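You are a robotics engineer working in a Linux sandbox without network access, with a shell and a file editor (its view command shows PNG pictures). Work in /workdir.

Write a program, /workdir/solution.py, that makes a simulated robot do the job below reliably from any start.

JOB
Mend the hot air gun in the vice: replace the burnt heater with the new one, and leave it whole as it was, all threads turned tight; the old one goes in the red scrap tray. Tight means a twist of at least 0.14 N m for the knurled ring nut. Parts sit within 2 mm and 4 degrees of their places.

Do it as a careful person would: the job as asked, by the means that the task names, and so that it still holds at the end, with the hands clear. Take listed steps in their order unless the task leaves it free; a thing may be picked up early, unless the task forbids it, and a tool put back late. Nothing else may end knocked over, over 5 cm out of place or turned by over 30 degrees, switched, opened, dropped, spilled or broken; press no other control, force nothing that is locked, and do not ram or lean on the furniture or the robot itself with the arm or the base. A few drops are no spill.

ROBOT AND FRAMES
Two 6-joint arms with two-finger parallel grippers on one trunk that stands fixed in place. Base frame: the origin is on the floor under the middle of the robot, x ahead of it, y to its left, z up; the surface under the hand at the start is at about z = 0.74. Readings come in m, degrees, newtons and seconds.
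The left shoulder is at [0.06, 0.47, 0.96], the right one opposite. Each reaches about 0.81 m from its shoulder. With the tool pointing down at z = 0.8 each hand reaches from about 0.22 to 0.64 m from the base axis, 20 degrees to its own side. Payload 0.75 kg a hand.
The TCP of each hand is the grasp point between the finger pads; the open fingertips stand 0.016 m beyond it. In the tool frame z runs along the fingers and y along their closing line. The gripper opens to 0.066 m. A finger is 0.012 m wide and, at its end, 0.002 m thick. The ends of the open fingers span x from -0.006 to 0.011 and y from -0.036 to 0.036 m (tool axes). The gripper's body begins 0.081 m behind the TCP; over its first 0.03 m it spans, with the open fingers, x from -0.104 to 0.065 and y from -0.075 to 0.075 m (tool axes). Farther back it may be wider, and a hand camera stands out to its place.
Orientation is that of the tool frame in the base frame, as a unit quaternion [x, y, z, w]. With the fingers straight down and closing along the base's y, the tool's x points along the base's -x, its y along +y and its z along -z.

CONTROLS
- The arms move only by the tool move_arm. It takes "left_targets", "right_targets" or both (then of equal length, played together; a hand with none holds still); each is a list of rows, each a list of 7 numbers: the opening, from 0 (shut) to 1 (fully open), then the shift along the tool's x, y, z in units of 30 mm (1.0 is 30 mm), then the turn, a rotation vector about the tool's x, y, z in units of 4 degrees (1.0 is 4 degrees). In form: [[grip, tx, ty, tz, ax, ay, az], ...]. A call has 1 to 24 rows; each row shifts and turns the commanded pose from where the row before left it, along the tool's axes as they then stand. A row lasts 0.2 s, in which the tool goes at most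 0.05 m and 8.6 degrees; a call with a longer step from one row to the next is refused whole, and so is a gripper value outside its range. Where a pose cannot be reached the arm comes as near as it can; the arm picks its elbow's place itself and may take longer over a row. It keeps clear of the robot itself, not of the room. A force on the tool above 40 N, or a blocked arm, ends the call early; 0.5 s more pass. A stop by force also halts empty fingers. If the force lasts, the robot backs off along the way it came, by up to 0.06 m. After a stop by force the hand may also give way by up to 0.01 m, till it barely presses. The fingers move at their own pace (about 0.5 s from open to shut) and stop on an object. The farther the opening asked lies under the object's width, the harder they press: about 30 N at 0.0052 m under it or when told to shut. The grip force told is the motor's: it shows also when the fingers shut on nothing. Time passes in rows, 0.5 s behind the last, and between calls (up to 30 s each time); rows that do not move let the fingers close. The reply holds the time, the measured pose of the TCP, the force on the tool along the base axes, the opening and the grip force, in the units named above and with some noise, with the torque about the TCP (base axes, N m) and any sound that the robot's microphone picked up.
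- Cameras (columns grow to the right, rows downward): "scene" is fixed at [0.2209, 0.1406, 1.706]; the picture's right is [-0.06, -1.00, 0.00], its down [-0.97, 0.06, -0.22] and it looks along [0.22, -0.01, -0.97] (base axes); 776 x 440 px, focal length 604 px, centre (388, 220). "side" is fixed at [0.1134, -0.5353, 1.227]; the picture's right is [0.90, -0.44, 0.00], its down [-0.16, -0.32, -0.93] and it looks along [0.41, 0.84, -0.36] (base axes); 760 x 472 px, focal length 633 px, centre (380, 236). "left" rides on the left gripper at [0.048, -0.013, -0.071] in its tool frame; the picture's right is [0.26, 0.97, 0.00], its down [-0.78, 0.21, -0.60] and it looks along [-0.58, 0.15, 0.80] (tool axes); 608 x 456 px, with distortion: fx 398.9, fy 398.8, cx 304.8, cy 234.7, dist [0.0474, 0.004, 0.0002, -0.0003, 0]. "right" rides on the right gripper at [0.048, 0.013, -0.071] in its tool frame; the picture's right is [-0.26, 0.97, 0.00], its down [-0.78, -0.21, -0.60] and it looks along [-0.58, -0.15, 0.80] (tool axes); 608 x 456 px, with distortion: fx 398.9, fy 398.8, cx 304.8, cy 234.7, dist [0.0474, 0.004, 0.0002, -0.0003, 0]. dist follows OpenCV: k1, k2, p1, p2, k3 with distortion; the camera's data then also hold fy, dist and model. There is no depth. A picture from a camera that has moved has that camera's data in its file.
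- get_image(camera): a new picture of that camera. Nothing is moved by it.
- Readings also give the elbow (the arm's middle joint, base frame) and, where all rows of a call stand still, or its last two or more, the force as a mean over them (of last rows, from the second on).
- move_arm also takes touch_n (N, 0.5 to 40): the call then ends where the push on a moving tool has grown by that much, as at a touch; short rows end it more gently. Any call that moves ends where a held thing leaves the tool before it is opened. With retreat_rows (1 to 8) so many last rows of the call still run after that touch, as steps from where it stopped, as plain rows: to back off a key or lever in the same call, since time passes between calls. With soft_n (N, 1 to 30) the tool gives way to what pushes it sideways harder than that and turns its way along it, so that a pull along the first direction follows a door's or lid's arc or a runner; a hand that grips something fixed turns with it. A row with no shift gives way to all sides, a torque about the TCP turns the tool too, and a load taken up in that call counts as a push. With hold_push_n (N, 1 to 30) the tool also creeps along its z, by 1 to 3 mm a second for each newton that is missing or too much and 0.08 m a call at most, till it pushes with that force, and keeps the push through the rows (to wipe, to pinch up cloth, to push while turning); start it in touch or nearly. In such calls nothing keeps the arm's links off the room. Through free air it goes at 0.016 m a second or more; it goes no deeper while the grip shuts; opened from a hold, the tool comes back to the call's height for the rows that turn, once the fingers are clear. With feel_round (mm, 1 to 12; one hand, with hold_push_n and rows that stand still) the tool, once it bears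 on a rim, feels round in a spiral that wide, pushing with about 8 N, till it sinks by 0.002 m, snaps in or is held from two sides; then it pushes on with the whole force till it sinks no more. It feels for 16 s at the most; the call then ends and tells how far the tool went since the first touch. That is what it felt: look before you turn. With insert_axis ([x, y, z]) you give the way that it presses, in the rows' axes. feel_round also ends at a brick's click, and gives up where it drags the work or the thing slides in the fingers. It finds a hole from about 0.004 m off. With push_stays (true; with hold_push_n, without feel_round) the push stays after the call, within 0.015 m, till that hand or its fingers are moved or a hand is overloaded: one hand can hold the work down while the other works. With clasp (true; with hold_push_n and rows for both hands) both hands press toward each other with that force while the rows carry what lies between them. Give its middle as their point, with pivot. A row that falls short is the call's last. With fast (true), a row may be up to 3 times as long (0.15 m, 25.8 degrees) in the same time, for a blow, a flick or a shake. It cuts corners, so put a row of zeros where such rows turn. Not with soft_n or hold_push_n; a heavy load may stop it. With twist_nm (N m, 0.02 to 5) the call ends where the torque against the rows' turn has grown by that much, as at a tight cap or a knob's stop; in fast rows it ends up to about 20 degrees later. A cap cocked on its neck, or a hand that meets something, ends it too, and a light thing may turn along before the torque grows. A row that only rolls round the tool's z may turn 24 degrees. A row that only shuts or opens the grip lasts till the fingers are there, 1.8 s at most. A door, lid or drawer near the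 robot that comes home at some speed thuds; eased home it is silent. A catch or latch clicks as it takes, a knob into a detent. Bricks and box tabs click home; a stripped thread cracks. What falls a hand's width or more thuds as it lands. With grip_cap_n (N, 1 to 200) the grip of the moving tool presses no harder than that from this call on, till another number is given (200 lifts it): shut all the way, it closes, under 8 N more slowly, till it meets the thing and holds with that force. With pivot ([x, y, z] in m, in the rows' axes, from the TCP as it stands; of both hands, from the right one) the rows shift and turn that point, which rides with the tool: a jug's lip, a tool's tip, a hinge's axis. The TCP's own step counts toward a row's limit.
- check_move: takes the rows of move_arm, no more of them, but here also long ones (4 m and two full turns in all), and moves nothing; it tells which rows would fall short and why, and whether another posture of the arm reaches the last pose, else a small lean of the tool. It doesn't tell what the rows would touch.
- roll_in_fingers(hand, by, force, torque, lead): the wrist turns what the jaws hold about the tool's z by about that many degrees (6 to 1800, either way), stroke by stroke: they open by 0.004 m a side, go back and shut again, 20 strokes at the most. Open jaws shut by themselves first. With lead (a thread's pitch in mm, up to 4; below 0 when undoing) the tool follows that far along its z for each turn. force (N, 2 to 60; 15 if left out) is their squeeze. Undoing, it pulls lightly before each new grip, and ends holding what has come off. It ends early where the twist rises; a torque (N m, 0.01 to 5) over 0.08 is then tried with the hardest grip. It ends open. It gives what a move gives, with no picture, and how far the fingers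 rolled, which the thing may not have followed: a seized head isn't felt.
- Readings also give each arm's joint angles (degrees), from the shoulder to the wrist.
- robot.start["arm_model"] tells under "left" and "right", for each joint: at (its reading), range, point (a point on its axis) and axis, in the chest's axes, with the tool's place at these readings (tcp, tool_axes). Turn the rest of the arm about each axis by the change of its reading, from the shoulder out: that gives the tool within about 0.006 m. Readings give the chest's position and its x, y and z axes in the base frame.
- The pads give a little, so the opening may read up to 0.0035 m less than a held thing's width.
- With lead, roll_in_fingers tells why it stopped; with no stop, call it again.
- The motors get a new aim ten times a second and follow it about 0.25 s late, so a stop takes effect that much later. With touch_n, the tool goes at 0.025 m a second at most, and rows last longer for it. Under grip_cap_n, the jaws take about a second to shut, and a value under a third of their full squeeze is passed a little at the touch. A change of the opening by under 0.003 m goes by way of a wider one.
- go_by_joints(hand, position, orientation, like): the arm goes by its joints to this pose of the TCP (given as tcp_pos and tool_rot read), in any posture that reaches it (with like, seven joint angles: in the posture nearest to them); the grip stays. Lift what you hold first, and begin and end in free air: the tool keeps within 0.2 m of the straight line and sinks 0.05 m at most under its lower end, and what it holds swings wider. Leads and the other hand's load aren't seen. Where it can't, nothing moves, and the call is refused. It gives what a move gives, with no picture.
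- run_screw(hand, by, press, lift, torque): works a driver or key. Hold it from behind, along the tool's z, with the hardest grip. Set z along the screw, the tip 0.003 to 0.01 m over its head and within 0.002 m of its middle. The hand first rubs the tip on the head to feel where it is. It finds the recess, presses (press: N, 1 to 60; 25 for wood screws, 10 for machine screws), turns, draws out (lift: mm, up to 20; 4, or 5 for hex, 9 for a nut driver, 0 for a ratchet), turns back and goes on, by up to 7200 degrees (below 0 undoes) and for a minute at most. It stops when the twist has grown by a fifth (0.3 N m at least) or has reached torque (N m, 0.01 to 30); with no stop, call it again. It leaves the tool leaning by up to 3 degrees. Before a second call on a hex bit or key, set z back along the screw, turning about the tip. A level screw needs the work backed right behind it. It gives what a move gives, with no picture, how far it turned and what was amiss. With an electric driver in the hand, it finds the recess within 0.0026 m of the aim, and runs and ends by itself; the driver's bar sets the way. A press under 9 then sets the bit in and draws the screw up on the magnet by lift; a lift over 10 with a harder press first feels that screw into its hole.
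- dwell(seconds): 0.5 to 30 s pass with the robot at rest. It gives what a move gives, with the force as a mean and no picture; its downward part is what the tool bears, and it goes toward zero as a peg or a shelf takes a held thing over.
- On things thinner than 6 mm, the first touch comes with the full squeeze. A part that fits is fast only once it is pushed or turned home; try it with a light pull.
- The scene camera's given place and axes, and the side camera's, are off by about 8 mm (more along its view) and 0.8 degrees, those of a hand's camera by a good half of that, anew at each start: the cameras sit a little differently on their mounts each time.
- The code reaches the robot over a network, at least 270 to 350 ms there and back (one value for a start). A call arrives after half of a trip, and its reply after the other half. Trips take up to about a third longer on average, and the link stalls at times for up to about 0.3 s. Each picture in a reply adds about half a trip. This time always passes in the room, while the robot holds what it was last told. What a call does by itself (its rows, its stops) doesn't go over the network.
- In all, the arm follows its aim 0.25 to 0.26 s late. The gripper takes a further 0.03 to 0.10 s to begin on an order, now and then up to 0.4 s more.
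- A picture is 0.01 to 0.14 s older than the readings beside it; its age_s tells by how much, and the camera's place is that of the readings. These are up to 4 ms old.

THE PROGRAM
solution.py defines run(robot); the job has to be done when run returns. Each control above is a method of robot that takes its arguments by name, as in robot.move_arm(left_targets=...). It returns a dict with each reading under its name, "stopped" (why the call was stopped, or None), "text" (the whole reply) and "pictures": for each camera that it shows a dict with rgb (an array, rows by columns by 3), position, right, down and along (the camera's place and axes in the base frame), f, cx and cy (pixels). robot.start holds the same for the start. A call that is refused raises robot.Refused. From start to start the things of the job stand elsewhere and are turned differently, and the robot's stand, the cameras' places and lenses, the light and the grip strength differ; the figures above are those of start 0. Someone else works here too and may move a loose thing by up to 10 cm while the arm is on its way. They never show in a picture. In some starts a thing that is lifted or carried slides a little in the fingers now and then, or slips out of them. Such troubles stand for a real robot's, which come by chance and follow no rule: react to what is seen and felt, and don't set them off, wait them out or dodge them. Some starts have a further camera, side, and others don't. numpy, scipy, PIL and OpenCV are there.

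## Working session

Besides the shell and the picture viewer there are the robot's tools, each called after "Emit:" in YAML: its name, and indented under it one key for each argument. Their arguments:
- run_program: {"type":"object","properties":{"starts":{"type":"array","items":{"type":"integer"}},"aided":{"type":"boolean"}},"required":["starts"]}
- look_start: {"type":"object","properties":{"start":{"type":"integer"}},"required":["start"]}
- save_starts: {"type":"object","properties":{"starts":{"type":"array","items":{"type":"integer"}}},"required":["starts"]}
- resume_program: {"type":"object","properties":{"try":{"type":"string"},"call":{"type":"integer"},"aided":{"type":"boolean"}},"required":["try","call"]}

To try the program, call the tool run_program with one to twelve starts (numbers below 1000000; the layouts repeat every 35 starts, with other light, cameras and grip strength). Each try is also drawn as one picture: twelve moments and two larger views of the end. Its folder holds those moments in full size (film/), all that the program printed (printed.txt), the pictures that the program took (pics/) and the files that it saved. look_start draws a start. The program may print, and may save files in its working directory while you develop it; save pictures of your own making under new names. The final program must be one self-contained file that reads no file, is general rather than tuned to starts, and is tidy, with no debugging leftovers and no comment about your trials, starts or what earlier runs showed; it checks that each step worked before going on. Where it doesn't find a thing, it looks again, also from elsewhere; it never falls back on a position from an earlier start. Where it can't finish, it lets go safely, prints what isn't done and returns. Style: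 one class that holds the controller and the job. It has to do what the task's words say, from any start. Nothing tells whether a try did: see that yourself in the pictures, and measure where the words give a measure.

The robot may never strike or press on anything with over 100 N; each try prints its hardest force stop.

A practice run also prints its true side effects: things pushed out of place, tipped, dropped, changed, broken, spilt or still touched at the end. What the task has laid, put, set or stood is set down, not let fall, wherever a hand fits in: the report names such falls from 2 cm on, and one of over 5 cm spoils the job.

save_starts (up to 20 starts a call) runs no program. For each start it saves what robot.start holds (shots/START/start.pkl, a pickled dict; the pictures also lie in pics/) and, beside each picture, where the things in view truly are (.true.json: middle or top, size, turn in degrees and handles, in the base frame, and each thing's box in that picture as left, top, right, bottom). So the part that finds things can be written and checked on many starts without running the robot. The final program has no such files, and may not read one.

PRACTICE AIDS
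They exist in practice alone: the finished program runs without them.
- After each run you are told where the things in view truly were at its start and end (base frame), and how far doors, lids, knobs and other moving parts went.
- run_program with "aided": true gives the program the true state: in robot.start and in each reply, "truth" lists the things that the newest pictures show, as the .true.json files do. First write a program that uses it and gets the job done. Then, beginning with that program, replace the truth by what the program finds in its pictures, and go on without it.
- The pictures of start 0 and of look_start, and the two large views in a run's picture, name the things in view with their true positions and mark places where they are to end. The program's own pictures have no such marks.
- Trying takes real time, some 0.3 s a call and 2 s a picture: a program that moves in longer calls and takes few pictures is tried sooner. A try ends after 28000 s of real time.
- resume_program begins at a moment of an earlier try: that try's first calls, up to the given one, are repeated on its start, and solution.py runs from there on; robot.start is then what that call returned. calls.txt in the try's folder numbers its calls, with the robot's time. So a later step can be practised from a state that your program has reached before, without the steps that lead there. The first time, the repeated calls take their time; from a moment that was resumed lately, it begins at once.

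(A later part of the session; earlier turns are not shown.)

```bash
cd /workdir; ls; wc -l src/*.py; cat src/50_class.py src/70_move.py
```

```text
dev
pics
runs
shots
solution.py
src
src_v1
src_v2
src_v3
src_v4
start0
tab.py
  117 src/10_math.py
   49 src/20_mesh.py
   96 src/30_models.py
  154 src/40_vision.py
   49 src/50_class.py
  120 src/60_estimate.py
   93 src/61_see.py
  145 src/70_move.py
   71 src/71_plan.py
   74 src/80_find.py
  108 src/81_nut.py
  164 src/82_carry.py
   92 src/83_fit.py
   73 src/84_main.py
    2 src/90_run.py
 1407 total
# ---------------------------------------------------------------- the job

SLOTS = ["joints", "hand", "left", "scene", "vice", "tray", "stand", "tube", "nut", "old", "new", "finger a", "finger b"]
TITLES = {"vice": "vice", "tray": "scrap tray", "stand": "heater stand", "tube": "heater tube",
          "old": "burnt heater", "new": "new heater"}

WORK_AREA = ((0.22, 0.64), (-0.22, 0.52))
MOUNT = np.array([0.0481, -0.0128, -0.0709])
PAD, FINGERTIP = np.array([0.002, 0, 0.002]), np.array([(-0.001, 0, 0.016), (0.009, 0, 0.016)])
FRICTION = np.radians([[0.17, 3.9, 0.45, 0.25, 0.45, 0.2], [0.17, 0.5, 0.55, 0.25, 0.25, 0.2]])
CREEP = 0.8 * MM
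CLEAR, SHARP = 0.5, 0.69

# Heights over the table, and sizes, in metres.
HEATER_SEAT, TUBE_SEAT, NUT_SEAT, NUT_FREE, STAND_SEAT = 0.099, 0.108, 0.1025, 0.1072, 0.0086
NUT_HEIGHT, PITCH = 0.0143, 0.0015
SEATS = {"tube": {"vice": TUBE_SEAT}, "old": {"vice": HEATER_SEAT}, "new": {"vice": HEATER_SEAT, "stand": STAND_SEAT}}
GRIP_HEIGHT = {"tube": 0.048, "old": 0.052, "new": 0.052}
WIDTH = {"tube": 0.021, "old": 0.0163, "new": 0.0163}
TIGHT = 0.38
DITHERS = [(0, 0, 0), (0, 0, 0), (0.8, 0, 0), (-0.8, 0, 0), (0, 0.8, 0), (0, -0.8, 0),
           (0, 0, 6), (0, 0, -6), (0, 0, 12), (0, 0, -12)]


class HeaterSwap:
    """Controller and job. All poses live in one tree with a common covariance that pictures correct."""

    def __init__(self, robot):
        self.robot = robot
        self.state = robot.start
        self.arms = {side: make_arm(robot.start, side) for side in ("left", "right")}
        self.aims = {side: arm.tool for side, arm in self.arms.items()}
        self.opening, self.trim = 1.0, np.zeros(3)
        self.q = self.last_seen_from = self.joints()
        self.held = self.lost = self.spot = None
        self.thread = "stuck"
        self.surveyed = self.scrapped = self.snapped = False

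        tool, eye = self.arms["left"].tool, make_view(robot.start["pictures"]["left"]).told
        self.mount = pose(MOUNT, tool[:3, :3].T @ eye[:3, :3])
        self.bias = eye[:3, 3] - apply(tool, MOUNT)
        self.things, self.offsets = {}, np.zeros(6)
        self.doubt = np.zeros((6 * len(SLOTS),) * 2)
        self.define("hand", "joints", np.eye(4), 1.5, 0.2)
        self.define("left", "hand", self.mount, (4, 4, 7), 0.5)
        self.define("scene", None, make_view(robot.start["pictures"]["scene"]).told, (6, 6, 12), 0.7)
        # Each joint may be off by degrees, but together they leave the TCP within millimetres over the table.
        rates = forward(self.arms["left"], self.solve(pose((0.45, 0.15, 0.85), facing(-40))))[1][:3] / (7 * MM)
        self.doubt[:6, :6] = np.linalg.inv(np.diag(np.radians([2, 2, 2, 4, 4, 4]) ** -2) + rates.T @ rates)
    # ------------------------------------------------------------ moving

    def reading(self, side="left"):
        return pose(self.state[f"{side}_tcp_pos"], Rotation.from_quat(self.state[f"{side}_tool_rot"]).as_matrix())

    def joints(self, side="left", T=None):
        arm = self.arms[side]
        coarse = np.radians(self.state[f"{side}_joint angles"])[arm.used]
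        fine = backward(arm, self.reading(side) if T is None else T, coarse)
        return coarse if fine is None else fine

    def gap(self):
        return self.state["left_finger_gap"]

    def grips(self):
        """Whether the fingers are as far apart as the held thing is thick."""
        return self.gap() > WIDTH[self.held] - 0.005

    def listen(self, reply):
        """The heater snaps as it goes home and pops as it comes loose."""
        for line in reply["text"].splitlines():
            for sound in re.findall("snap|pop", line) if line.startswith("heard") else ():
                self.snapped = sound == "snap" and self.scrapped

    def solve(self, target, side="left"):
        """Joint angles for a pose with the elbow up and the wrist bent down, or None."""
        arm = self.arms[side]
        outward = bearing(target[:3, 3] - arm.points[0])
        q = backward(arm, target, np.radians([-outward, 25, 80, 0, 70, bearing(target[:3, 1]) - 90 - outward]))
        return None if q is None else np.r_[q[:5], wrap(q[5], 2 * np.pi)]

    def posture(self, T, bend=5):
        """Joint readings at which the hand truly is at T, with elbow and wrist bent at least so much, or None."""
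        q, limits = self.solve(T @ inv(self.things["hand"].pose)), self.arms["left"].limits
        if q is None:
            return None
        q = q - self.offsets
        inside = (q > limits[:, 0] + bend / 8 * DEG) & (q < limits[:, 1] - bend / 8 * DEG)
        return q if inside.all() and min(q[2], q[4]) > bend * DEG else None

    def need_posture(self, T):
        q = self.posture(T)
        if q is None:
            raise RuntimeError("a pose is out of reach")
        return q

    def lead(self, q, way):
        """How far the aim must run ahead of each joint to drag it that way (-1 to 1) against friction."""
        arm = self.arms["left"]
        back, ahead = FRICTION.copy()
        back[1] *= np.linalg.norm((forward(arm, q)[0][:3, 3] - arm.points[0])[:2])
        return way * np.where(way < 0, back, ahead)

    def play(self, path, side="left", **options):
        """Sends aims, one or more rows each. Returns False at a stop on twist; any other stop is an error."""
        rows, opening = [], self.opening if side == "left" else 1.0
        for T in path:
            change = unstep(inv(self.aims[side]) @ T)
            most = 23 if abs(change[:5]).max() < 1e-7 else 8
            n = int(max(np.linalg.norm(change[:3]) / 0.045, np.linalg.norm(change[3:]) / DEG / most)) + 1
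            rows += [[opening, *(spin(-change[3:] * i / n) @ change[:3] / n / 0.03), *(change[3:] / n / DEG / 4)]
                     for i in range(n)]
            self.aims[side] = T
        for i in range(0, len(rows), 24):
            try:
                self.state = self.robot.move_arm(**{f"{side}_targets": np.array(rows[i:i + 24]).tolist()}, **options)
            except self.robot.Refused as refusal:
                self.state = {**self.state, "stopped": f"blocked: {refusal}", "text": ""}
            self.q = self.joints()
            self.listen(self.state)
            if self.state["stopped"]:
                self.aims[side] = self.reading(side)
                if "twist_nm" in options and not re.search("force|blocked|left the tool", self.state["stopped"]):
                    return False
                raise RuntimeError(self.state["stopped"])
            if self.held and self.opening == 0 and not self.grips():
                raise RuntimeError(f"the {TITLES[self.held]} has slipped")
        return True

    def drive(self, last, pace=0.03, side="left"):
        """Moves along a straight line to these joint readings, by pace metres a row and slower at the end."""
        arm, first = self.arms[side], self.q if side == "left" else self.joints(side)
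        start, target = forward(arm, first)[0][:3, 3], forward(arm, last)[0]
        shift, line = target[:3, 3] - start, []
        for share in np.linspace(0, 1, 21):
            q = first + share * (last - first)
            straight = backward(arm, pose(start + share * shift, forward(arm, q)[0][:3, :3]), q)
            line.append(q if straight is None else straight)
        changes = np.diff(line, axis=0)
        lengths = np.maximum(np.linalg.norm(shift) / 20 / pace, abs(changes).max(1) / (7 * DEG)) + 1e-6
        left = np.cumsum(np.r_[0, 0.3, 0.6, np.ones(int(lengths.sum()))])
        marks = np.interp(lengths.sum() - left[left < lengths.sum()][::-1], np.r_[0, np.cumsum(lengths)], np.arange(21))
        path = []
        for mark in marks:
            i = min(int(mark), 19)
            q = line[i] + (mark - i) * changes[i]
            lead = self.lead(q, np.clip(20 * changes[i] / (0.15 * DEG), -1, 1)) if side == "left" else 0
            if not path:
                path.append(forward(arm, first + 0.8 * lead)[0])
            path.append(forward(arm, q + lead)[0])
        self.trim = np.zeros(3)
        self.play(path + path[-1:] * 2 + [target], side)
        if pace >= 0.01:
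            # Rows are relative, so their sum drifts; in free air the hand itself shows where the aim lies.
            rest, most = unstep(inv(target) @ self.reading(side)), np.repeat([3 * MM, 0.7 * DEG], 3)
            self.aims[side] = target @ step(0.3 * np.clip(rest, -most, most))

    def load(self):
        """How far the aim lies below the hand."""
        return forward(self.arms["left"], self.q)[0][2, 3] - self.aims["left"][2, 3]

    def loaded(self, q, depth):
        """An aim so far below the posture q that bears on shoulder and elbow alone, and so leaves the wrist straight."""
        arm, share = self.arms["left"], np.array([0, 1, 0.5 * (depth > 0), 0, 0, 0])
        return forward(arm, q - share * depth / (forward(arm, q)[1][2] @ share))[0]

    def nudge(self, T, sink=0.0, most=0.008):
        """Lets the hand creep sideways toward T, led too gently for its joints to break loose, and sink a bit."""
        arm, start = self.arms["left"], self.aims["left"]
        q, here = self.need_posture(T), forward(arm, self.q)[0][:3, 3]
        target = forward(arm, q)[0]
        off = (target[:3, 3] - here) * [1, 1, 0]
        self.trim = np.clip(self.trim + 0.2 * np.clip(off, -1.5 * MM, 1.5 * MM), -2 * MM, 2 * MM)
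        aim = moved(target, np.clip(2 * off, -CREEP, CREEP) + self.trim)
        aim[2, 3] = here[2] - max(sink, -2 * MM)
        near = backward(arm, aim, q)
        depth = np.clip(self.load() + sink, -0.025, most) - max(sink, -2 * MM)
        change = unstep(inv(start) @ self.loaded(q if near is None else near, depth))
        self.play([start @ step(change * min(k / 5, 1)) for k in range(1, 11)])

    def go(self, T, tolerance=None, pace=0.03):
        """Takes the hand to a true pose; with a tolerance, that closely from side to side."""
        for _ in range(6 if tolerance else 1):
            hand = self.where("hand")
            off = T[:3, 3] - hand[:3, 3]
            if not tolerance or np.linalg.norm(unstep(inv(hand) @ T) * np.repeat([1, 0.1], 3)) > 3.5 * MM:
                self.drive(self.need_posture(T), pace)
            elif np.linalg.norm(off * [1, 1, 0.4]) > tolerance:
                self.nudge(T, -0.7 * off[2])
            else:
                break

    def set_gap(self, metres, **options):
        self.opening = min(metres / 0.066, 1.0)
        self.play([self.aims["left"]], **options)
```

```bash
cd /workdir; cat src/10_math.py src/30_models.py
```

```text
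"""Replaces the heater of a hot air gun that stands in a vice, with the left hand and its camera."""
import re
from itertools import product
from types import SimpleNamespace as Record

import cv2
import numpy as np
from scipy.spatial.transform import Rotation

MM, DEG = 1e-3, np.pi / 180
TABLE = 0.74
UP = np.array([0.0, 0.0, 1.0])


# ---------------------------------------------------------------- poses

def pose(position=(0, 0, 0), rotation=None):
    T = np.eye(4)
    T[:3, 3] = position
    if rotation is not None:
        T[:3, :3] = rotation
    return T


def spin(vector):
    return cv2.Rodrigues(np.asarray(vector, float))[0]


def unspin(R):
    return Rotation.from_matrix(R).as_rotvec()


def turn(axis, degrees):
    return spin(np.eye(3)["xyz".index(axis)] * degrees * DEG)


def step(v):
    """Pose from a shift and a rotation vector."""
    return pose(v[:3], spin(v[3:6]))


def unstep(T):
    return np.r_[T[:3, 3], unspin(T[:3, :3])]


def inv(T):
    return pose(-T[:3, :3].T @ T[:3, 3], T[:3, :3].T)


def apply(T, points):
    return np.asarray(points) @ T[:3, :3].T + T[:3, 3]


def unit(v):
    return v / np.maximum(np.linalg.norm(v, axis=-1, keepdims=True), 1e-12)


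def moved(T, shift):
    return pose(T[:3, 3] + shift, T[:3, :3])


def wrap(degrees, period=360):
    return (degrees + period / 2) % period - period / 2


def bearing(v):
    return np.arctan2(v[1], v[0]) / DEG


def lies(T):
    return T[2, 2] < 0.8


def aligning(a, b):
    """The least rotation that takes direction a to direction b."""
    axis = np.cross(a, b)
    return spin(unit(axis) * np.arctan2(np.linalg.norm(axis), a @ b))


def facing(heading, tilt=0):
    """Tool axes with the fingers down, then swung by tilt toward the heading; the camera trails."""
    return turn("z", heading) @ turn("y", -tilt) @ np.diag([-1.0, 1.0, -1.0])


# ---------------------------------------------------------------- arm geometry

def make_arm(start, side):
    model, used = start["arm_model"][side], [0, 1, 3, 4, 5, 6]
    chest = pose(start["chest position"], np.array(start["chest axes"]).T)
    tool = pose(model["tcp"], Rotation.from_matrix(np.array(model["tool_axes"]).T).as_matrix())
    return Record(side=side, used=used, zero=np.radians(model["at"])[used], limits=np.radians(model["range"])[used],
                  axes=unit(np.array(model["axis"])[used] @ chest[:3, :3].T),
                  points=apply(chest, np.array(model["point"])[used]), tool=chest @ tool)


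def forward(arm, q):
    """The tool's pose at joint angles q, and its rates for each joint."""
    T, axes, points = np.eye(4), [], []
    for axis, point, angle in zip(arm.axes, arm.points, q - arm.zero):
        axes.append(T[:3, :3] @ axis)
        points.append(apply(T, point))
        R = spin(axis * angle)
        T = T @ pose(point - R @ point, R)
    T = T @ arm.tool
    return T, np.c_[np.cross(axes, T[:3, 3] - np.array(points)), axes].T


def backward(arm, target, q):
    """Joint angles near q that reach the target, or None."""
    for _ in range(25):
        T, rates = forward(arm, q)
        error = np.r_[target[:3, 3] - T[:3, 3], unspin(target[:3, :3] @ T[:3, :3].T)]
        if abs(error).max() < 1e-5:
            return q
        change = np.linalg.solve(rates.T @ rates + 1e-6 * np.eye(6), rates.T @ error)
        q = q + change / max(1, abs(change[:5]).max() / 0.4)
    return None
def vice_shape():
    across = turn("x", 90)
    screws = [lathe([(4.2, 11.39), (4.2, 11.4), (1.8, 12.1)], (x, y, 0), sides=16, marks=(1, 2), hide=(0,), solid=False)
              for x in (-26, 26) for y in (-50, 50)]
    jaws = [slab((-22, 22), y, (9.6, 55.4), 3, hide=(0,)) for y in ((18.7, 36.5), (-36.5, -18.7))]
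    return join(slab((-38, 38), (-62, 62), (0, 9.6), 8), *screws, *jaws,
                lathe([(10.8, 60.3), (10.8, 67.9)], (0, 0, 36), across, sides=24),
                lathe([(3.8, 36.5), (3.8, 60.3)], (0, 0, 36), across, sides=24, hide=(0, 1)),
                lathe([(15.2, 18), (16.8, 93), (18.1, 96), (18.1, 96.8), (13.8, 96.81), (13.8, 105.5)],
                      hide=(0, 1, 4, 5)),
                lathe([(13.8, 105.5), (13.8, 111), (11.65, 111.01)], hide=(0,), marks=(2,), solid=False),
                slab((-7.5, 7.5), (-8.5, 8.5), (105.9, 106), 3, hide=(0,)),
                slab((-3.2, 3.2), (-6.2, 6.2), (105.9, 106), 0.05, hide=(0,)))


def heater_shape():
    studs = [lathe([(1.28, 66.59), (1.28, 66.6)], (4 * np.sin(a), 4 * np.cos(a), 0), sides=10, hide=(0,), solid=False)
             for a in np.arange(6) * np.pi / 3]
    wires = [lathe([(8.6, z), (8.6, z + 1.4)], marks=(0, 1), solid=False, hide=(-1,)) for z in (24.1, 39.1, 54.1)]
    return join(slab((-2.6, 2.6), (-5.6, 5.6), (0, 8.3), 0.05, hide=(1,)), *studs, *wires,
                lathe([(9, 8.3), (9, 16.9), (8.55, 16.91), (8.55, 62.7), (7.55, 62.71), (7.55, 65.6), (6.5, 66.5)],
                      marks=(1, 5, 6), hide=(2, 4)))


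def stand_shape():
    return join(slab((-85, 85), (-25, 25), (0, 5.7), 6),
                *[slab((x - 13, x + 13), (-15, 15), (5.7, 16.6), 3, marks=(0,)) for x in (0, 60)],
                slab((56.8, 63.2), (-6.2, 6.2), (16.5, 16.6), 0.05, hide=(0,)),
                lathe([(8, 5.7), (8, 25)], (-60, 0, 0), sides=24))


def tray_shape():
    walls = [slab(x, y, (0, 28), 0.05, hide=(-1, 0, 1)) for x, y in (
        ((-50, -47), (-60, 60)), ((47, 50), (-60, 60)), ((-45, 45), (-65, -62)), ((-45, 45), (62, 65)))]
    return join(slab((-50, 50), (-65, 65), (0, 28), 8, solid=False), slab((-50, 50), (-65, 65), (0, 4), 8, hide=(0, 1)), *walls)


def finger_shape(side, sections):
    """A finger from (z, x from, x to, y at each of these on the inner face, y outside) sections."""
    rings = np.array([[(x1, side * y1, z), (x1, side * out, z), (x0, side * out, z), (x0, side * y0, z)]
                      for z, x0, x1, y0, y1, out in sections], float)
    mesh = loft(rings if side > 0 else rings[:, ::-1], hide=(0,))
    mesh.sharp[:] = False
    return mesh


SHAPES = {
    "vice": vice_shape(), "stand": stand_shape(), "tray": tray_shape(), "old": heater_shape(), "new": heater_shape(),
    "nut": lathe([(17.9, 0), (17.9, 14.3), (11.55, 14.31)], marks=(2,)),
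    "tube": lathe([(13.5, 2), (13.5, 3.5), (11.1, 3.51), (11.1, 63.6), (4.7, 75.6), (4.7, 86), (3.8, 86.01)],
                  marks=(6,), hide=(2, 4)),
    **{name: finger_shape(side, [(-14, -11.3, 15.1, 2.8, 0, 14.6), (16, -1, 9, 0, 0, 1.8)])
       for name, side in (("finger a", -1), ("finger b", 1))}}
FINGER_SHADOWS = {
    name: finger_shape(side, [(-62, -30, 34, 7, 7, 38), (-28, -18.5, 20, 2.3, 2.3, 23), (17.5, -2.5, 10.5, -1.2, -1.2, 3.3)])
    for name, side in (("finger a", -1), ("finger b", 1))}


def grid(xs, ys, z):
    return [(x, y, z) for x in xs for y in ys]


def along(*heights):
    return [(0, 0, z) for z in heights]


def all_round(height=0, tilt=0):
    return [pose((0, 0, height * MM), turn("z", yaw) @ turn("y", tilt)) for yaw in range(0, 360, 10)]


# The ways in which each thing can rest on the table.
STANCES = {**dict.fromkeys(("vice", "stand", "tray"), all_round()), **dict.fromkeys(("old", "new"), all_round(11, 90)),
           "tube": [np.eye(4)] + all_round(19, 96)}


# Points on and around a thing (mm), and a test of the two colours seen there.
COLOURS = {
    "vice": (grid((-31, 31), (-40, -20, 0, 20, 40), 10), grid((-50, 50), (-40, -20, 0, 20, 40), 0),
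             lambda on, around: 0.25 < on.sum() / around.sum() < 0.85),
    "stand": (grid((-40, -25, 25, 40), (-15, 0, 15), 6), grid((-60, -30, 0, 30, 60), (-35, 35), 0),
              lambda on, around: on.sum() > 1.1 * around.sum()),
    "tray": (grid((-25, 0, 25), (-40, 0, 40), 4), grid((-65, 65), (-40, 0, 40), 0),
             lambda on, around: on[0] / on[1] > 1.4 * around[0] / around[1]),
    "tube": (along(5, 8), along(*range(30, 70, 5)), lambda nut, tube: nut.sum() < tube.sum()),
    "old": (along(30, 35, 45, 50), along(11, 14), lambda body, base: body.sum() < 0.65 * base.sum()),
    "new": (along(30, 35, 45, 50), along(11, 14), lambda body, base: body.sum() > 0.65 * base.sum())}

# Balls (x, y, z, radius in mm) that cover each thing, and boxes that cover the gripper above its fingers.
BALLS = {name: np.array(balls) * MM for name, balls in {
    "vice": [(0, 0, 60, 20), (0, 0, 80, 20), (0, 0, 97, 19), (0, -28, 35, 30), (0, 28, 35, 30), (0, -62, 36, 14)],
    "tray": [(*point, 12) for point in grid((-46, 46), range(-60, 61, 20), 17) + grid((-23, 0, 23), (-61, 61), 17)],
    "stand": [(*point, 10) for point in grid((-6, 6, 54, 66), (-8, 8), 9) + [(-60, 0, 17)]],
    "tube": [(0, 0, z, 13) for z in range(8, 66, 14)] + [(0, 0, 80, 7)],
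    "nut": [(x, y, 7, 11) for x, y, _ in grid((-7, 7), (-7, 7), 0)],
    **dict.fromkeys(("old", "new"), [(0, 0, z, 10) for z in range(8, 60, 10)])}.items()}
GRIPPER = np.array([((-104, -75, -200), (65, 75, -81)), ((32, -30, -90), (64, 4, -55))]) * MM
```

```bash
cd /workdir; cat src/60_estimate.py src/61_see.py src/71_plan.py src/80_find.py
```

```text
    # ------------------------------------------------------------ knowing where things are

    @staticmethod
    def slot(name):
        return slice(6 * SLOTS.index(name), 6 * SLOTS.index(name) + 6)

    def define(self, name, parent, T, millimetres, degrees):
        """Sets a thing's pose in its parent's frame and, along its own axes, how unsure that is."""
        self.things[name] = Record(parent=parent, pose=T)
        self.doubt[self.slot(name)] = self.doubt[:, self.slot(name)] = 0
        self.loosen(name, millimetres, degrees)

    def loosen(self, name, millimetres, degrees, frame=np.eye(4)):
        """Adds doubt about a thing's pose, along and about the axes of a frame on it."""
        R = frame[:3, :3]
        spread = np.block([[R, np.cross(frame[:3, 3], R.T).T], [0 * R, R]])
        spread *= np.r_[np.ones(3) * millimetres * MM, np.ones(3) * degrees * DEG]
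        self.doubt[self.slot(name), self.slot(name)] += spread @ spread.T

    def family(self, name):
        """The thing and all that sits on it."""
        return [name] + [member for child, thing in self.things.items() if thing.parent == name and child in BALLS
                         for member in self.family(child)]

    def root(self, name):
        parent = self.things[name].parent
        return name if parent is None else self.root(parent)

    def on_gun(self, name):
        return name in self.things and self.things[name].parent == "vice"

    def where(self, name, change=None):
        """True pose in the base frame, if need be after a change of all estimates."""
        if name is None:
            return np.eye(4)
        if name == "joints":
            return forward(self.arms["left"], self.q + self.offsets + (0 if change is None else change[:6]))[0]
        thing = self.things[name]
        T = thing.pose if change is None else thing.pose @ step(change[self.slot(name)])
        return self.where(thing.parent, change) @ T

    def accept(self, fit):
        for name, thing in self.things.items():
            thing.pose = thing.pose @ step(fit.change[self.slot(name)])
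        self.offsets = self.offsets + fit.change[:6]
        self.doubt = fit.doubt

    def in_view(self, view, name, change=None):
        return inv(self.where(view.camera, change)) @ self.where(name, change)

    def outlines(self, view, names, change=None, spacing=4.0):
        """The edge points that each named thing should show."""
        solid = {name: SHAPES[name] for name in self.things if name in SHAPES and name not in FINGER_SHADOWS}
        if view.camera == "left" and not FINGER_SHADOWS.keys() & names:
            solid.update(FINGER_SHADOWS)
        scene = [(shape, self.in_view(view, name, change)) for name, shape in solid.items()]
        marks = {name: edge_points(view, SHAPES[name], self.in_view(view, name, change), scene, spacing)
                 for name in names}
        return {name: points for name, points in marks.items() if len(points.at) >= 5}

    def fit(self, view, names, farthest=130):
        """The change of all poses that best lays the named things on the picture's edges, with its score."""
        marks = self.outlines(view, names, spacing=5.0)
        if sum(len(points.at) for points in marks.values()) < 15:
            return Record(score=0.0, scores={})
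        values, vectors = np.linalg.eigh(self.doubt)
        root = vectors[:, values > 1e-12] * np.sqrt(values[values > 1e-12])
        poses = {name: self.in_view(view, name) for name in names}
        gains = {name: np.array([unstep(inv(T) @ self.in_view(view, name, 1e-3 * column)) for column in root.T]).T / 1e-3
                 for name, T in poses.items()}
        pixels, normals = map(np.concatenate, zip(*(edge_normals(view, marks[name], poses[name]) for name in marks)))
        rates = np.stack([np.concatenate([edge_rates(view, marks[name], poses[name], way) @ gains[name] for name in marks])
                          for way in np.eye(2)], 1)
        starts = likely_starts(view, pixels, normals, rates, farthest)
        return max((self.refine(view, names, root, gains, start) for start in starts), key=lambda fit: fit.score)

    def refine(self, view, names, root, gains, start):
        """Draws the outlines onto nearby edges, ever more narrowly; start counts in standard deviations."""
        u = start
        for i, width in enumerate((5, 4, 3, 2.2, 1.6, 1.2, 1, 1, 1)):
            if i in (0, 3, 7):
                marks = self.outlines(view, names, root @ u)
            normal, pull, weights = np.eye(len(u)), -u, {}
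            for name, points in marks.items():
                T = self.in_view(view, name, root @ u)
                pixels, normals = edge_normals(view, points, T)
                offsets, weights[name] = choose_edges(*edge_offers(view, pixels, normals, int(2.5 * width + 1)), width)
                rates = edge_rates(view, points, T, normals) @ gains[name]
                weighted = rates.T * weights[name] / (2 * (1 + width) ** 2)
                normal, pull = normal + weighted @ rates, pull + weighted @ offsets
            u = u + np.linalg.solve(normal, pull)
        every = np.concatenate([np.zeros(8), *weights.values()])
        return Record(change=root @ u, doubt=root @ np.linalg.solve(normal, root.T), strain=u @ u,
                      score=every.mean() - 0.002 * u @ u, count=len(every) - 8,
                      scores={name: w.sum() / (len(w) + 4) for name, w in weights.items()})

    def candidates(self, view, name, area):
        """Poses on the table at which a thing's outline matches the picture, best first."""
        eye, shape = self.where(view.camera), SHAPES[name]
        tile = 0.12 * (eye[2, 3] - TABLE)
        xs, ys = (np.linspace(low + tile / 2, high - tile / 2, int((high - low) / tile) + 1) for low, high in area)
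        found = []
        for x, y, stance in product(xs, ys, STANCES[name]):
            T = inv(eye) @ moved(stance, (x, y, TABLE))
            origin = project(view, T[:3, 3])
            if not ((origin > 0) & (origin < view.size)).all():
                continue
            marks = edge_points(view, shape, T, [(shape, T)], 5.0)
            if len(marks.at) < 15:
                continue
            reach = 0.7 * tile * view.f[0] / T[2, 3]
            for shift, score in best_shifts(view.maps, *edge_normals(view, marks, T), reach, 2):
                ray = eye[:3, :3] @ rays(view, origin + shift)
                position = eye[:3, 3] + ray * (TABLE + stance[2, 3] - eye[2, 3]) / ray[2]
                found.append((score, pose(position, stance[:3, :3])))
        chosen = []
        for _, T in sorted(found, key=lambda entry: -entry[0]):
            if len(chosen) < 8 and all(np.linalg.norm(T[:3, 3] - other[:3, 3]) > 0.02 for other in chosen):
                chosen.append(T)
        return chosen
    def picture(self, camera="left"):
        reply = self.robot.get_image(camera=camera)
        self.listen(reply)
        view = make_view(reply["pictures"][camera], camera)
        if camera == "left":
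            self.q = self.joints(T=moved(view.told, -self.bias) @ inv(self.mount))
            way = np.linalg.norm((self.q - self.last_seen_from) * [1, 1, 1, 1, 1, 0.1])
            self.doubt[:6, :6] += np.diag(min(0.025 + 0.3 * way, 0.5) * np.radians([1, 1, 1, 3, 3, 3])) ** 2
            self.last_seen_from = self.q
            for name, side in (("finger a", -1), ("finger b", 1)):
                self.define(name, "hand", pose([0, side * self.gap() / 2, 0]), 0.15, 0.05)
        return view

    def see(self, view, *names):
        """Corrects the poses if the picture shows the named things about where they are expected."""
        fit = self.fit(view, names)
        if fit.score >= CLEAR:
            self.accept(fit)
        return fit.score >= CLEAR

    def slips(self, view):
        """The poses that best suit the picture, of those that the held thing takes by sliding and swivelling."""
        T, options = self.things[self.held].pose, []
        eye = inv(self.things["left"].pose)
        for slide, swivel in product(range(-15 if self.grips() else -54, 7, 3), range(-15, 16, 3)):
            slipped = pose(PAD, turn("y", swivel)) @ pose(-PAD) @ T @ pose((0, 0, slide * MM))
            shape, seen = SHAPES[self.held], eye @ slipped
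            marks = edge_points(view, shape, seen, [(shape, seen)])
            if len(marks.at) > 15:
                options.append((best_shifts(view.maps, *edge_normals(view, marks, seen), 10, 1)[0][1], slipped))
        return [slipped for _, slipped in sorted(options, key=lambda option: -option[0])[:5]]

    def follow(self, view, name):
        """Like see, for a thing with all on it that may have slid in the fingers or been pushed along the table."""
        twist = np.sqrt(self.doubt[self.slot(name), self.slot(name)][5, 5]) / DEG
        if name == self.held == "new" and twist < 3:
            self.loosen(name, 0, (0, 0, 1.5))
        names, thing, doubt = self.family(name), self.things[name], self.doubt.copy()
        start, others = thing.pose, []
        options = [(self.fit(view, names), start, 0.03)]
        if name == self.held:
            self.loosen(name, (2, 0.2, 2), (0.5, 3, 0.5), inv(start) @ pose(PAD))
            self.loosen(name, 0, (0, 0, 8))
            others = [start] + (self.slips(view) if options[0][0].score < SHARP else [])
        elif name != "vice":
            self.loosen(name, (10, 10, 0), (0, 0, 8), pose(rotation=start[:3, :3].T))
            others = [start]
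        for thing.pose in others:
            options.append((self.fit(view, names), thing.pose, 0 if thing.pose is start else -0.01))
        best, chosen, _ = max(options, key=lambda option: option[0].score + option[2])
        thing.pose, self.doubt = chosen if best.score >= CLEAR else start, doubt
        if best.score >= CLEAR:
            self.accept(best)
        return best.score >= CLEAR

    def find_twist(self, view):
        """Tells by its plug how the lying new heater is turned about its axis."""
        thing, options = self.things["new"], []
        self.loosen("new", 0, (0, 0, 10))
        for thing.pose in [thing.pose @ pose(rotation=turn("z", twist)) for twist in range(0, 180, 15)]:
            options.append((self.fit(view, ["new"]), thing.pose))
        best, thing.pose = max(options, key=lambda option: option[0].score)
        if best.score >= CLEAR:
            self.accept(best)

    def colour(self, view, name, points, change=None):
        """Median colour at points (mm) of a thing."""
        pixels = project(view, apply(self.in_view(view, name, change), np.array(points) * MM))
        x, y = np.clip(np.round(pixels), 0, view.size - 1).astype(int).T
        return np.median(view.rgb[y, x], 0) + 1

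    def suppose(self, name, parent, T):
        """Sets a rough pose for a thing in a seat or on the table."""
        self.define(name, parent, T, 0, (0, 0, 20 * lies(T)))
        spreads = ((1, 1, 4), 2) if parent else ((30, 30, 5), (8, 8, 6)) if lies(T) else ((30, 30, 0.3), (0.1, 0.1, 6))
        self.loosen(name, *spreads, pose((0, 0, 0.035 * lies(T)), T[:3, :3].T))
        if name == "tube":
            self.define("nut", "tube", np.eye(4), (0.4, 0.4, 6 if lies(T) else 1.5), 1)

    def search(self, view, name, area=WORK_AREA):
        """Looks for a thing in its seats and all over the table, and sets its pose if it shows."""
        things, doubt, best = dict(self.things), self.doubt.copy(), Record(score=CLEAR, things=None)
        inside, around, suits = COLOURS[name]
        places = [(parent, pose((0, 0, height))) for parent, height in SEATS.get(name, {}).items()]
        for parent, T in places + [(None, T) for T in self.candidates(view, name, area)]:
            self.suppose(name, parent, T)
            fit = self.fit(view, self.family(name), farthest=4 if parent is None else 40)
            if fit.score > best.score and suits(*(self.colour(view, name, points, fit.change) for points in (inside, around))):
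                best, best.things = fit, dict(self.things)
        self.things, self.doubt = best.things or things, doubt
        if best.things:
            self.accept(best)
        return best.things is not None
    def carried(self, name):
        return self.held is not None and name in self.family(self.held)

    def obstacles(self, spare=()):
        return np.vstack([(0, 0, 0, 0)] + [np.c_[apply(self.where(name), balls[:, :3]), balls[:, 3]]
                                           for name, balls in BALLS.items()
                                           if name in self.things and name not in spare and not self.carried(name)])

    def clearance(self, poses, spare=()):
        """Least room between the hand with its load, at any of these poses, and the table or a thing."""
        balls, half = self.obstacles(spare), self.gap() / 2
        boxes = np.r_[GRIPPER, [((-0.025, -half - 0.035, -0.081), (0.03, half + 0.035, -0.03)),
                                ((-0.012, -half - 0.012, -0.03), (0.015, half + 0.012, -0.005)),
                                ((-0.004, -half - 0.005, -0.005), (0.011, half + 0.005, 0.016))]]
        load = [(apply(inv(self.where("hand")) @ self.where(name), own[:, :3]), own[:, 3])
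                for name, own in BALLS.items() if name in self.things and self.carried(name)]
        room = 1.0
        for T in poses:
            centres = apply(inv(T), balls[:, :3])[:, None]
            outside = np.linalg.norm(centres - np.clip(centres, boxes[:, 0], boxes[:, 1]), axis=2)
            lowest = T[2, 3] + (boxes[:3] * T[2, :3]).min(1).sum(1)
            room = min(room, (outside - balls[:, 3:]).min(), lowest.min() - TABLE)
            for points, radii in load:
                room = min(room, (np.linalg.norm(centres - points, axis=2) - radii - balls[:, 3:]).min())
        return room

    def outward(self, point):
        return bearing(point - self.arms["left"].points[0])

    def reachable(self, T, bend=20):
        return self.posture(T, bend) is not None

    def drawn_in(self, T):
        """The pose, shifted toward the shoulder as far as it takes to reach it."""
        inward = -turn("z", self.outward(T[:3, 3]))[:, 0]
        tried = (moved(T, inward * distance) for distance in np.arange(0, 0.3, 0.01))
        return next((near for near in tried if self.reachable(near, 15)), T)

    def sweep(self, stops):
        """Poses that the hand passes on its way through these."""
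        arm, poses = self.arms["left"], []
        a, first = self.where("hand")[:3, 3], self.q
        for b, last in ((stop[:3, 3], self.need_posture(stop)) for stop in stops):
            poses += [pose(a + share * (b - a), forward(arm, first + share * (last - first) + self.offsets)[0][:3, :3])
                      for share in np.linspace(0.1, 1, 16)]
            a, first = b, last
        return poses

    def travel(self, T):
        """Goes to a pose in free air, over whatever stands between."""
        here = self.where("hand")
        wanted = min(0.02, 0.8 * self.clearance([here, T]))
        swings = self.held and here[:3, 2] @ T[:3, 2] < 0.5
        best, best_room = [T], -1.0
        for level in np.r_[TABLE + 0.09 if swings else 0, max(here[2, 3], T[2, 3]) + np.arange(0, 0.2, 0.02)]:
            stops = [self.drawn_in(moved(end, UP * (level - end[2, 3]))) for end in (here, T) if level > end[2, 3]] + [T]
            if all(self.reachable(stop, 5) for stop in stops) and (room := self.clearance(self.sweep(stops))) > best_room:
                best, best_room = stops, room
            if best_room >= wanted:
                break
        for stop in best:
            self.go(stop)

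    def awkwardness(self, poses, spare=()):
        """A cost for poses with a stretched elbow, a straight wrist or little room; infinite if one cannot be taken."""
        postures = [self.posture(T, 12) for T in poses]
        if any(q is None for q in postures):
            return np.inf
        elbow, wrist = np.min(postures, 0)[[2, 4]] / DEG
        room = self.clearance(poses, spare) / MM
        return 0.6 * max(50 - elbow, 0) + 0.6 * max(25 - wrist, 0) + 2 * max(14 - room, 0) if room > 3 else np.inf
    # ------------------------------------------------------------ finding the things

    def vantage(self, point, distance, swing=0):
        """A clear hand pose from which its camera sees the point between the fingers, from that far or more."""
        R = facing(self.outward(point) + np.clip(wrap(swing), -160, 160))
        for farther in np.arange(0, 0.2, 0.02):
            eye = apply(self.mount, (distance + farther) * unit(np.array([0.05, -0.1, 1])))
            T = self.drawn_in(pose(point - R @ eye, R))
            if self.clearance([T]) > 0.02:
                break
        return T

    def outlooks(self, spot):
        """Cameras and hand poses that show first the ground about a spot, then the whole work area."""
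        for swing in () if spot is None else (0, 70, -70):
            yield "left", self.vantage(np.array([*spot[:2], TABLE + 0.03]), 0.33, swing)
        yield "scene", pose((0.3, 0.47, 1.0), facing(0))
        for y in (0.15, -0.03, 0.33):
            yield "left", self.vantage(np.array([0.44, y, TABLE]), 0.42)

    def discover(self, *names, near=None):
        """Searches from one outlook after another until all the named things have shown."""
        for camera, T in self.outlooks(near):
            self.travel(T)
            view = self.picture(camera)
            if self.surveyed:
                self.follow(view, "vice")
            names = [name for name in names if not self.search(view, name)]
            if not names:
                return
        raise RuntimeError(f"the {TITLES[names[0]]} was not found")

    def locate(self, name):
        """Looks from near by at a thing, a lying one from its foot end, and around for it if it is not there."""
        for _ in range(3):
            T = self.where(self.root(name))
            point = self.where(name)[:3, 3] + 0.03 * T[:3, 2]
            self.travel(self.vantage(point, 0.15, bearing(T[:3, 2]) - self.outward(point)) if lies(T)
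                        else self.vantage(point, 0.22))
            view = self.picture()
            if self.follow(view, self.root(name)):
                if name == "new" and lies(T):
                    self.find_twist(view)
                return
            self.discover(self.root(name), near=point)
        raise RuntimeError(f"the {TITLES[name]} was not found")

    def confirm(self, name):
        """Takes a new look at a thing, with what it stands on."""
        if not any(self.follow(self.picture(), self.root(name)) for _ in range(2)):
            raise RuntimeError(f"the {TITLES[name]} is not where it was")

    def survey(self):
        """Finds the things, and learns from them and the fingers how the hand and its camera truly stand."""
        self.drive(self.solve(pose((0.27, -0.35, 1.05), facing(0)), "right"), side="right")
        self.discover("vice", "stand", "tray")
        self.define("tube", "vice", pose((0, 0, TUBE_SEAT)), 0.4, 0.3)
        self.define("nut", "vice", pose((0, 0, NUT_SEAT)), (0.3, 0.3, 0.7), 0.3)
        self.define("new", "stand", pose((0, 0, STAND_SEAT)), 0.4, (0.5, 0.5, 2))
        self.travel(self.vantage(apply(self.where("vice"), (0, 0, 0.05)), 0.3))
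        for gap in (0.014, 0.035, 0.066):
            self.set_gap(gap)
            self.see(self.picture(), "finger a", "finger b")
        for distance, enough in ((0.3, 0.66), (0.33, 0.64), (0.25, 0.6), (0.38, 0.55)):
            self.travel(self.vantage(apply(self.where("vice"), (0, 0, 0.05)), distance))
            fit = self.fit(self.picture(), self.family("vice"))
            if fit.score > enough:
                self.accept(fit)
                break
            if fit.score > 0.4:
                self.accept(Record(change=fit.change, doubt=self.doubt))
        self.travel(self.vantage(apply(self.where("vice"), (0, 0, 0.07)), 0.18))
        self.confirm("vice")
        self.surveyed = True
```

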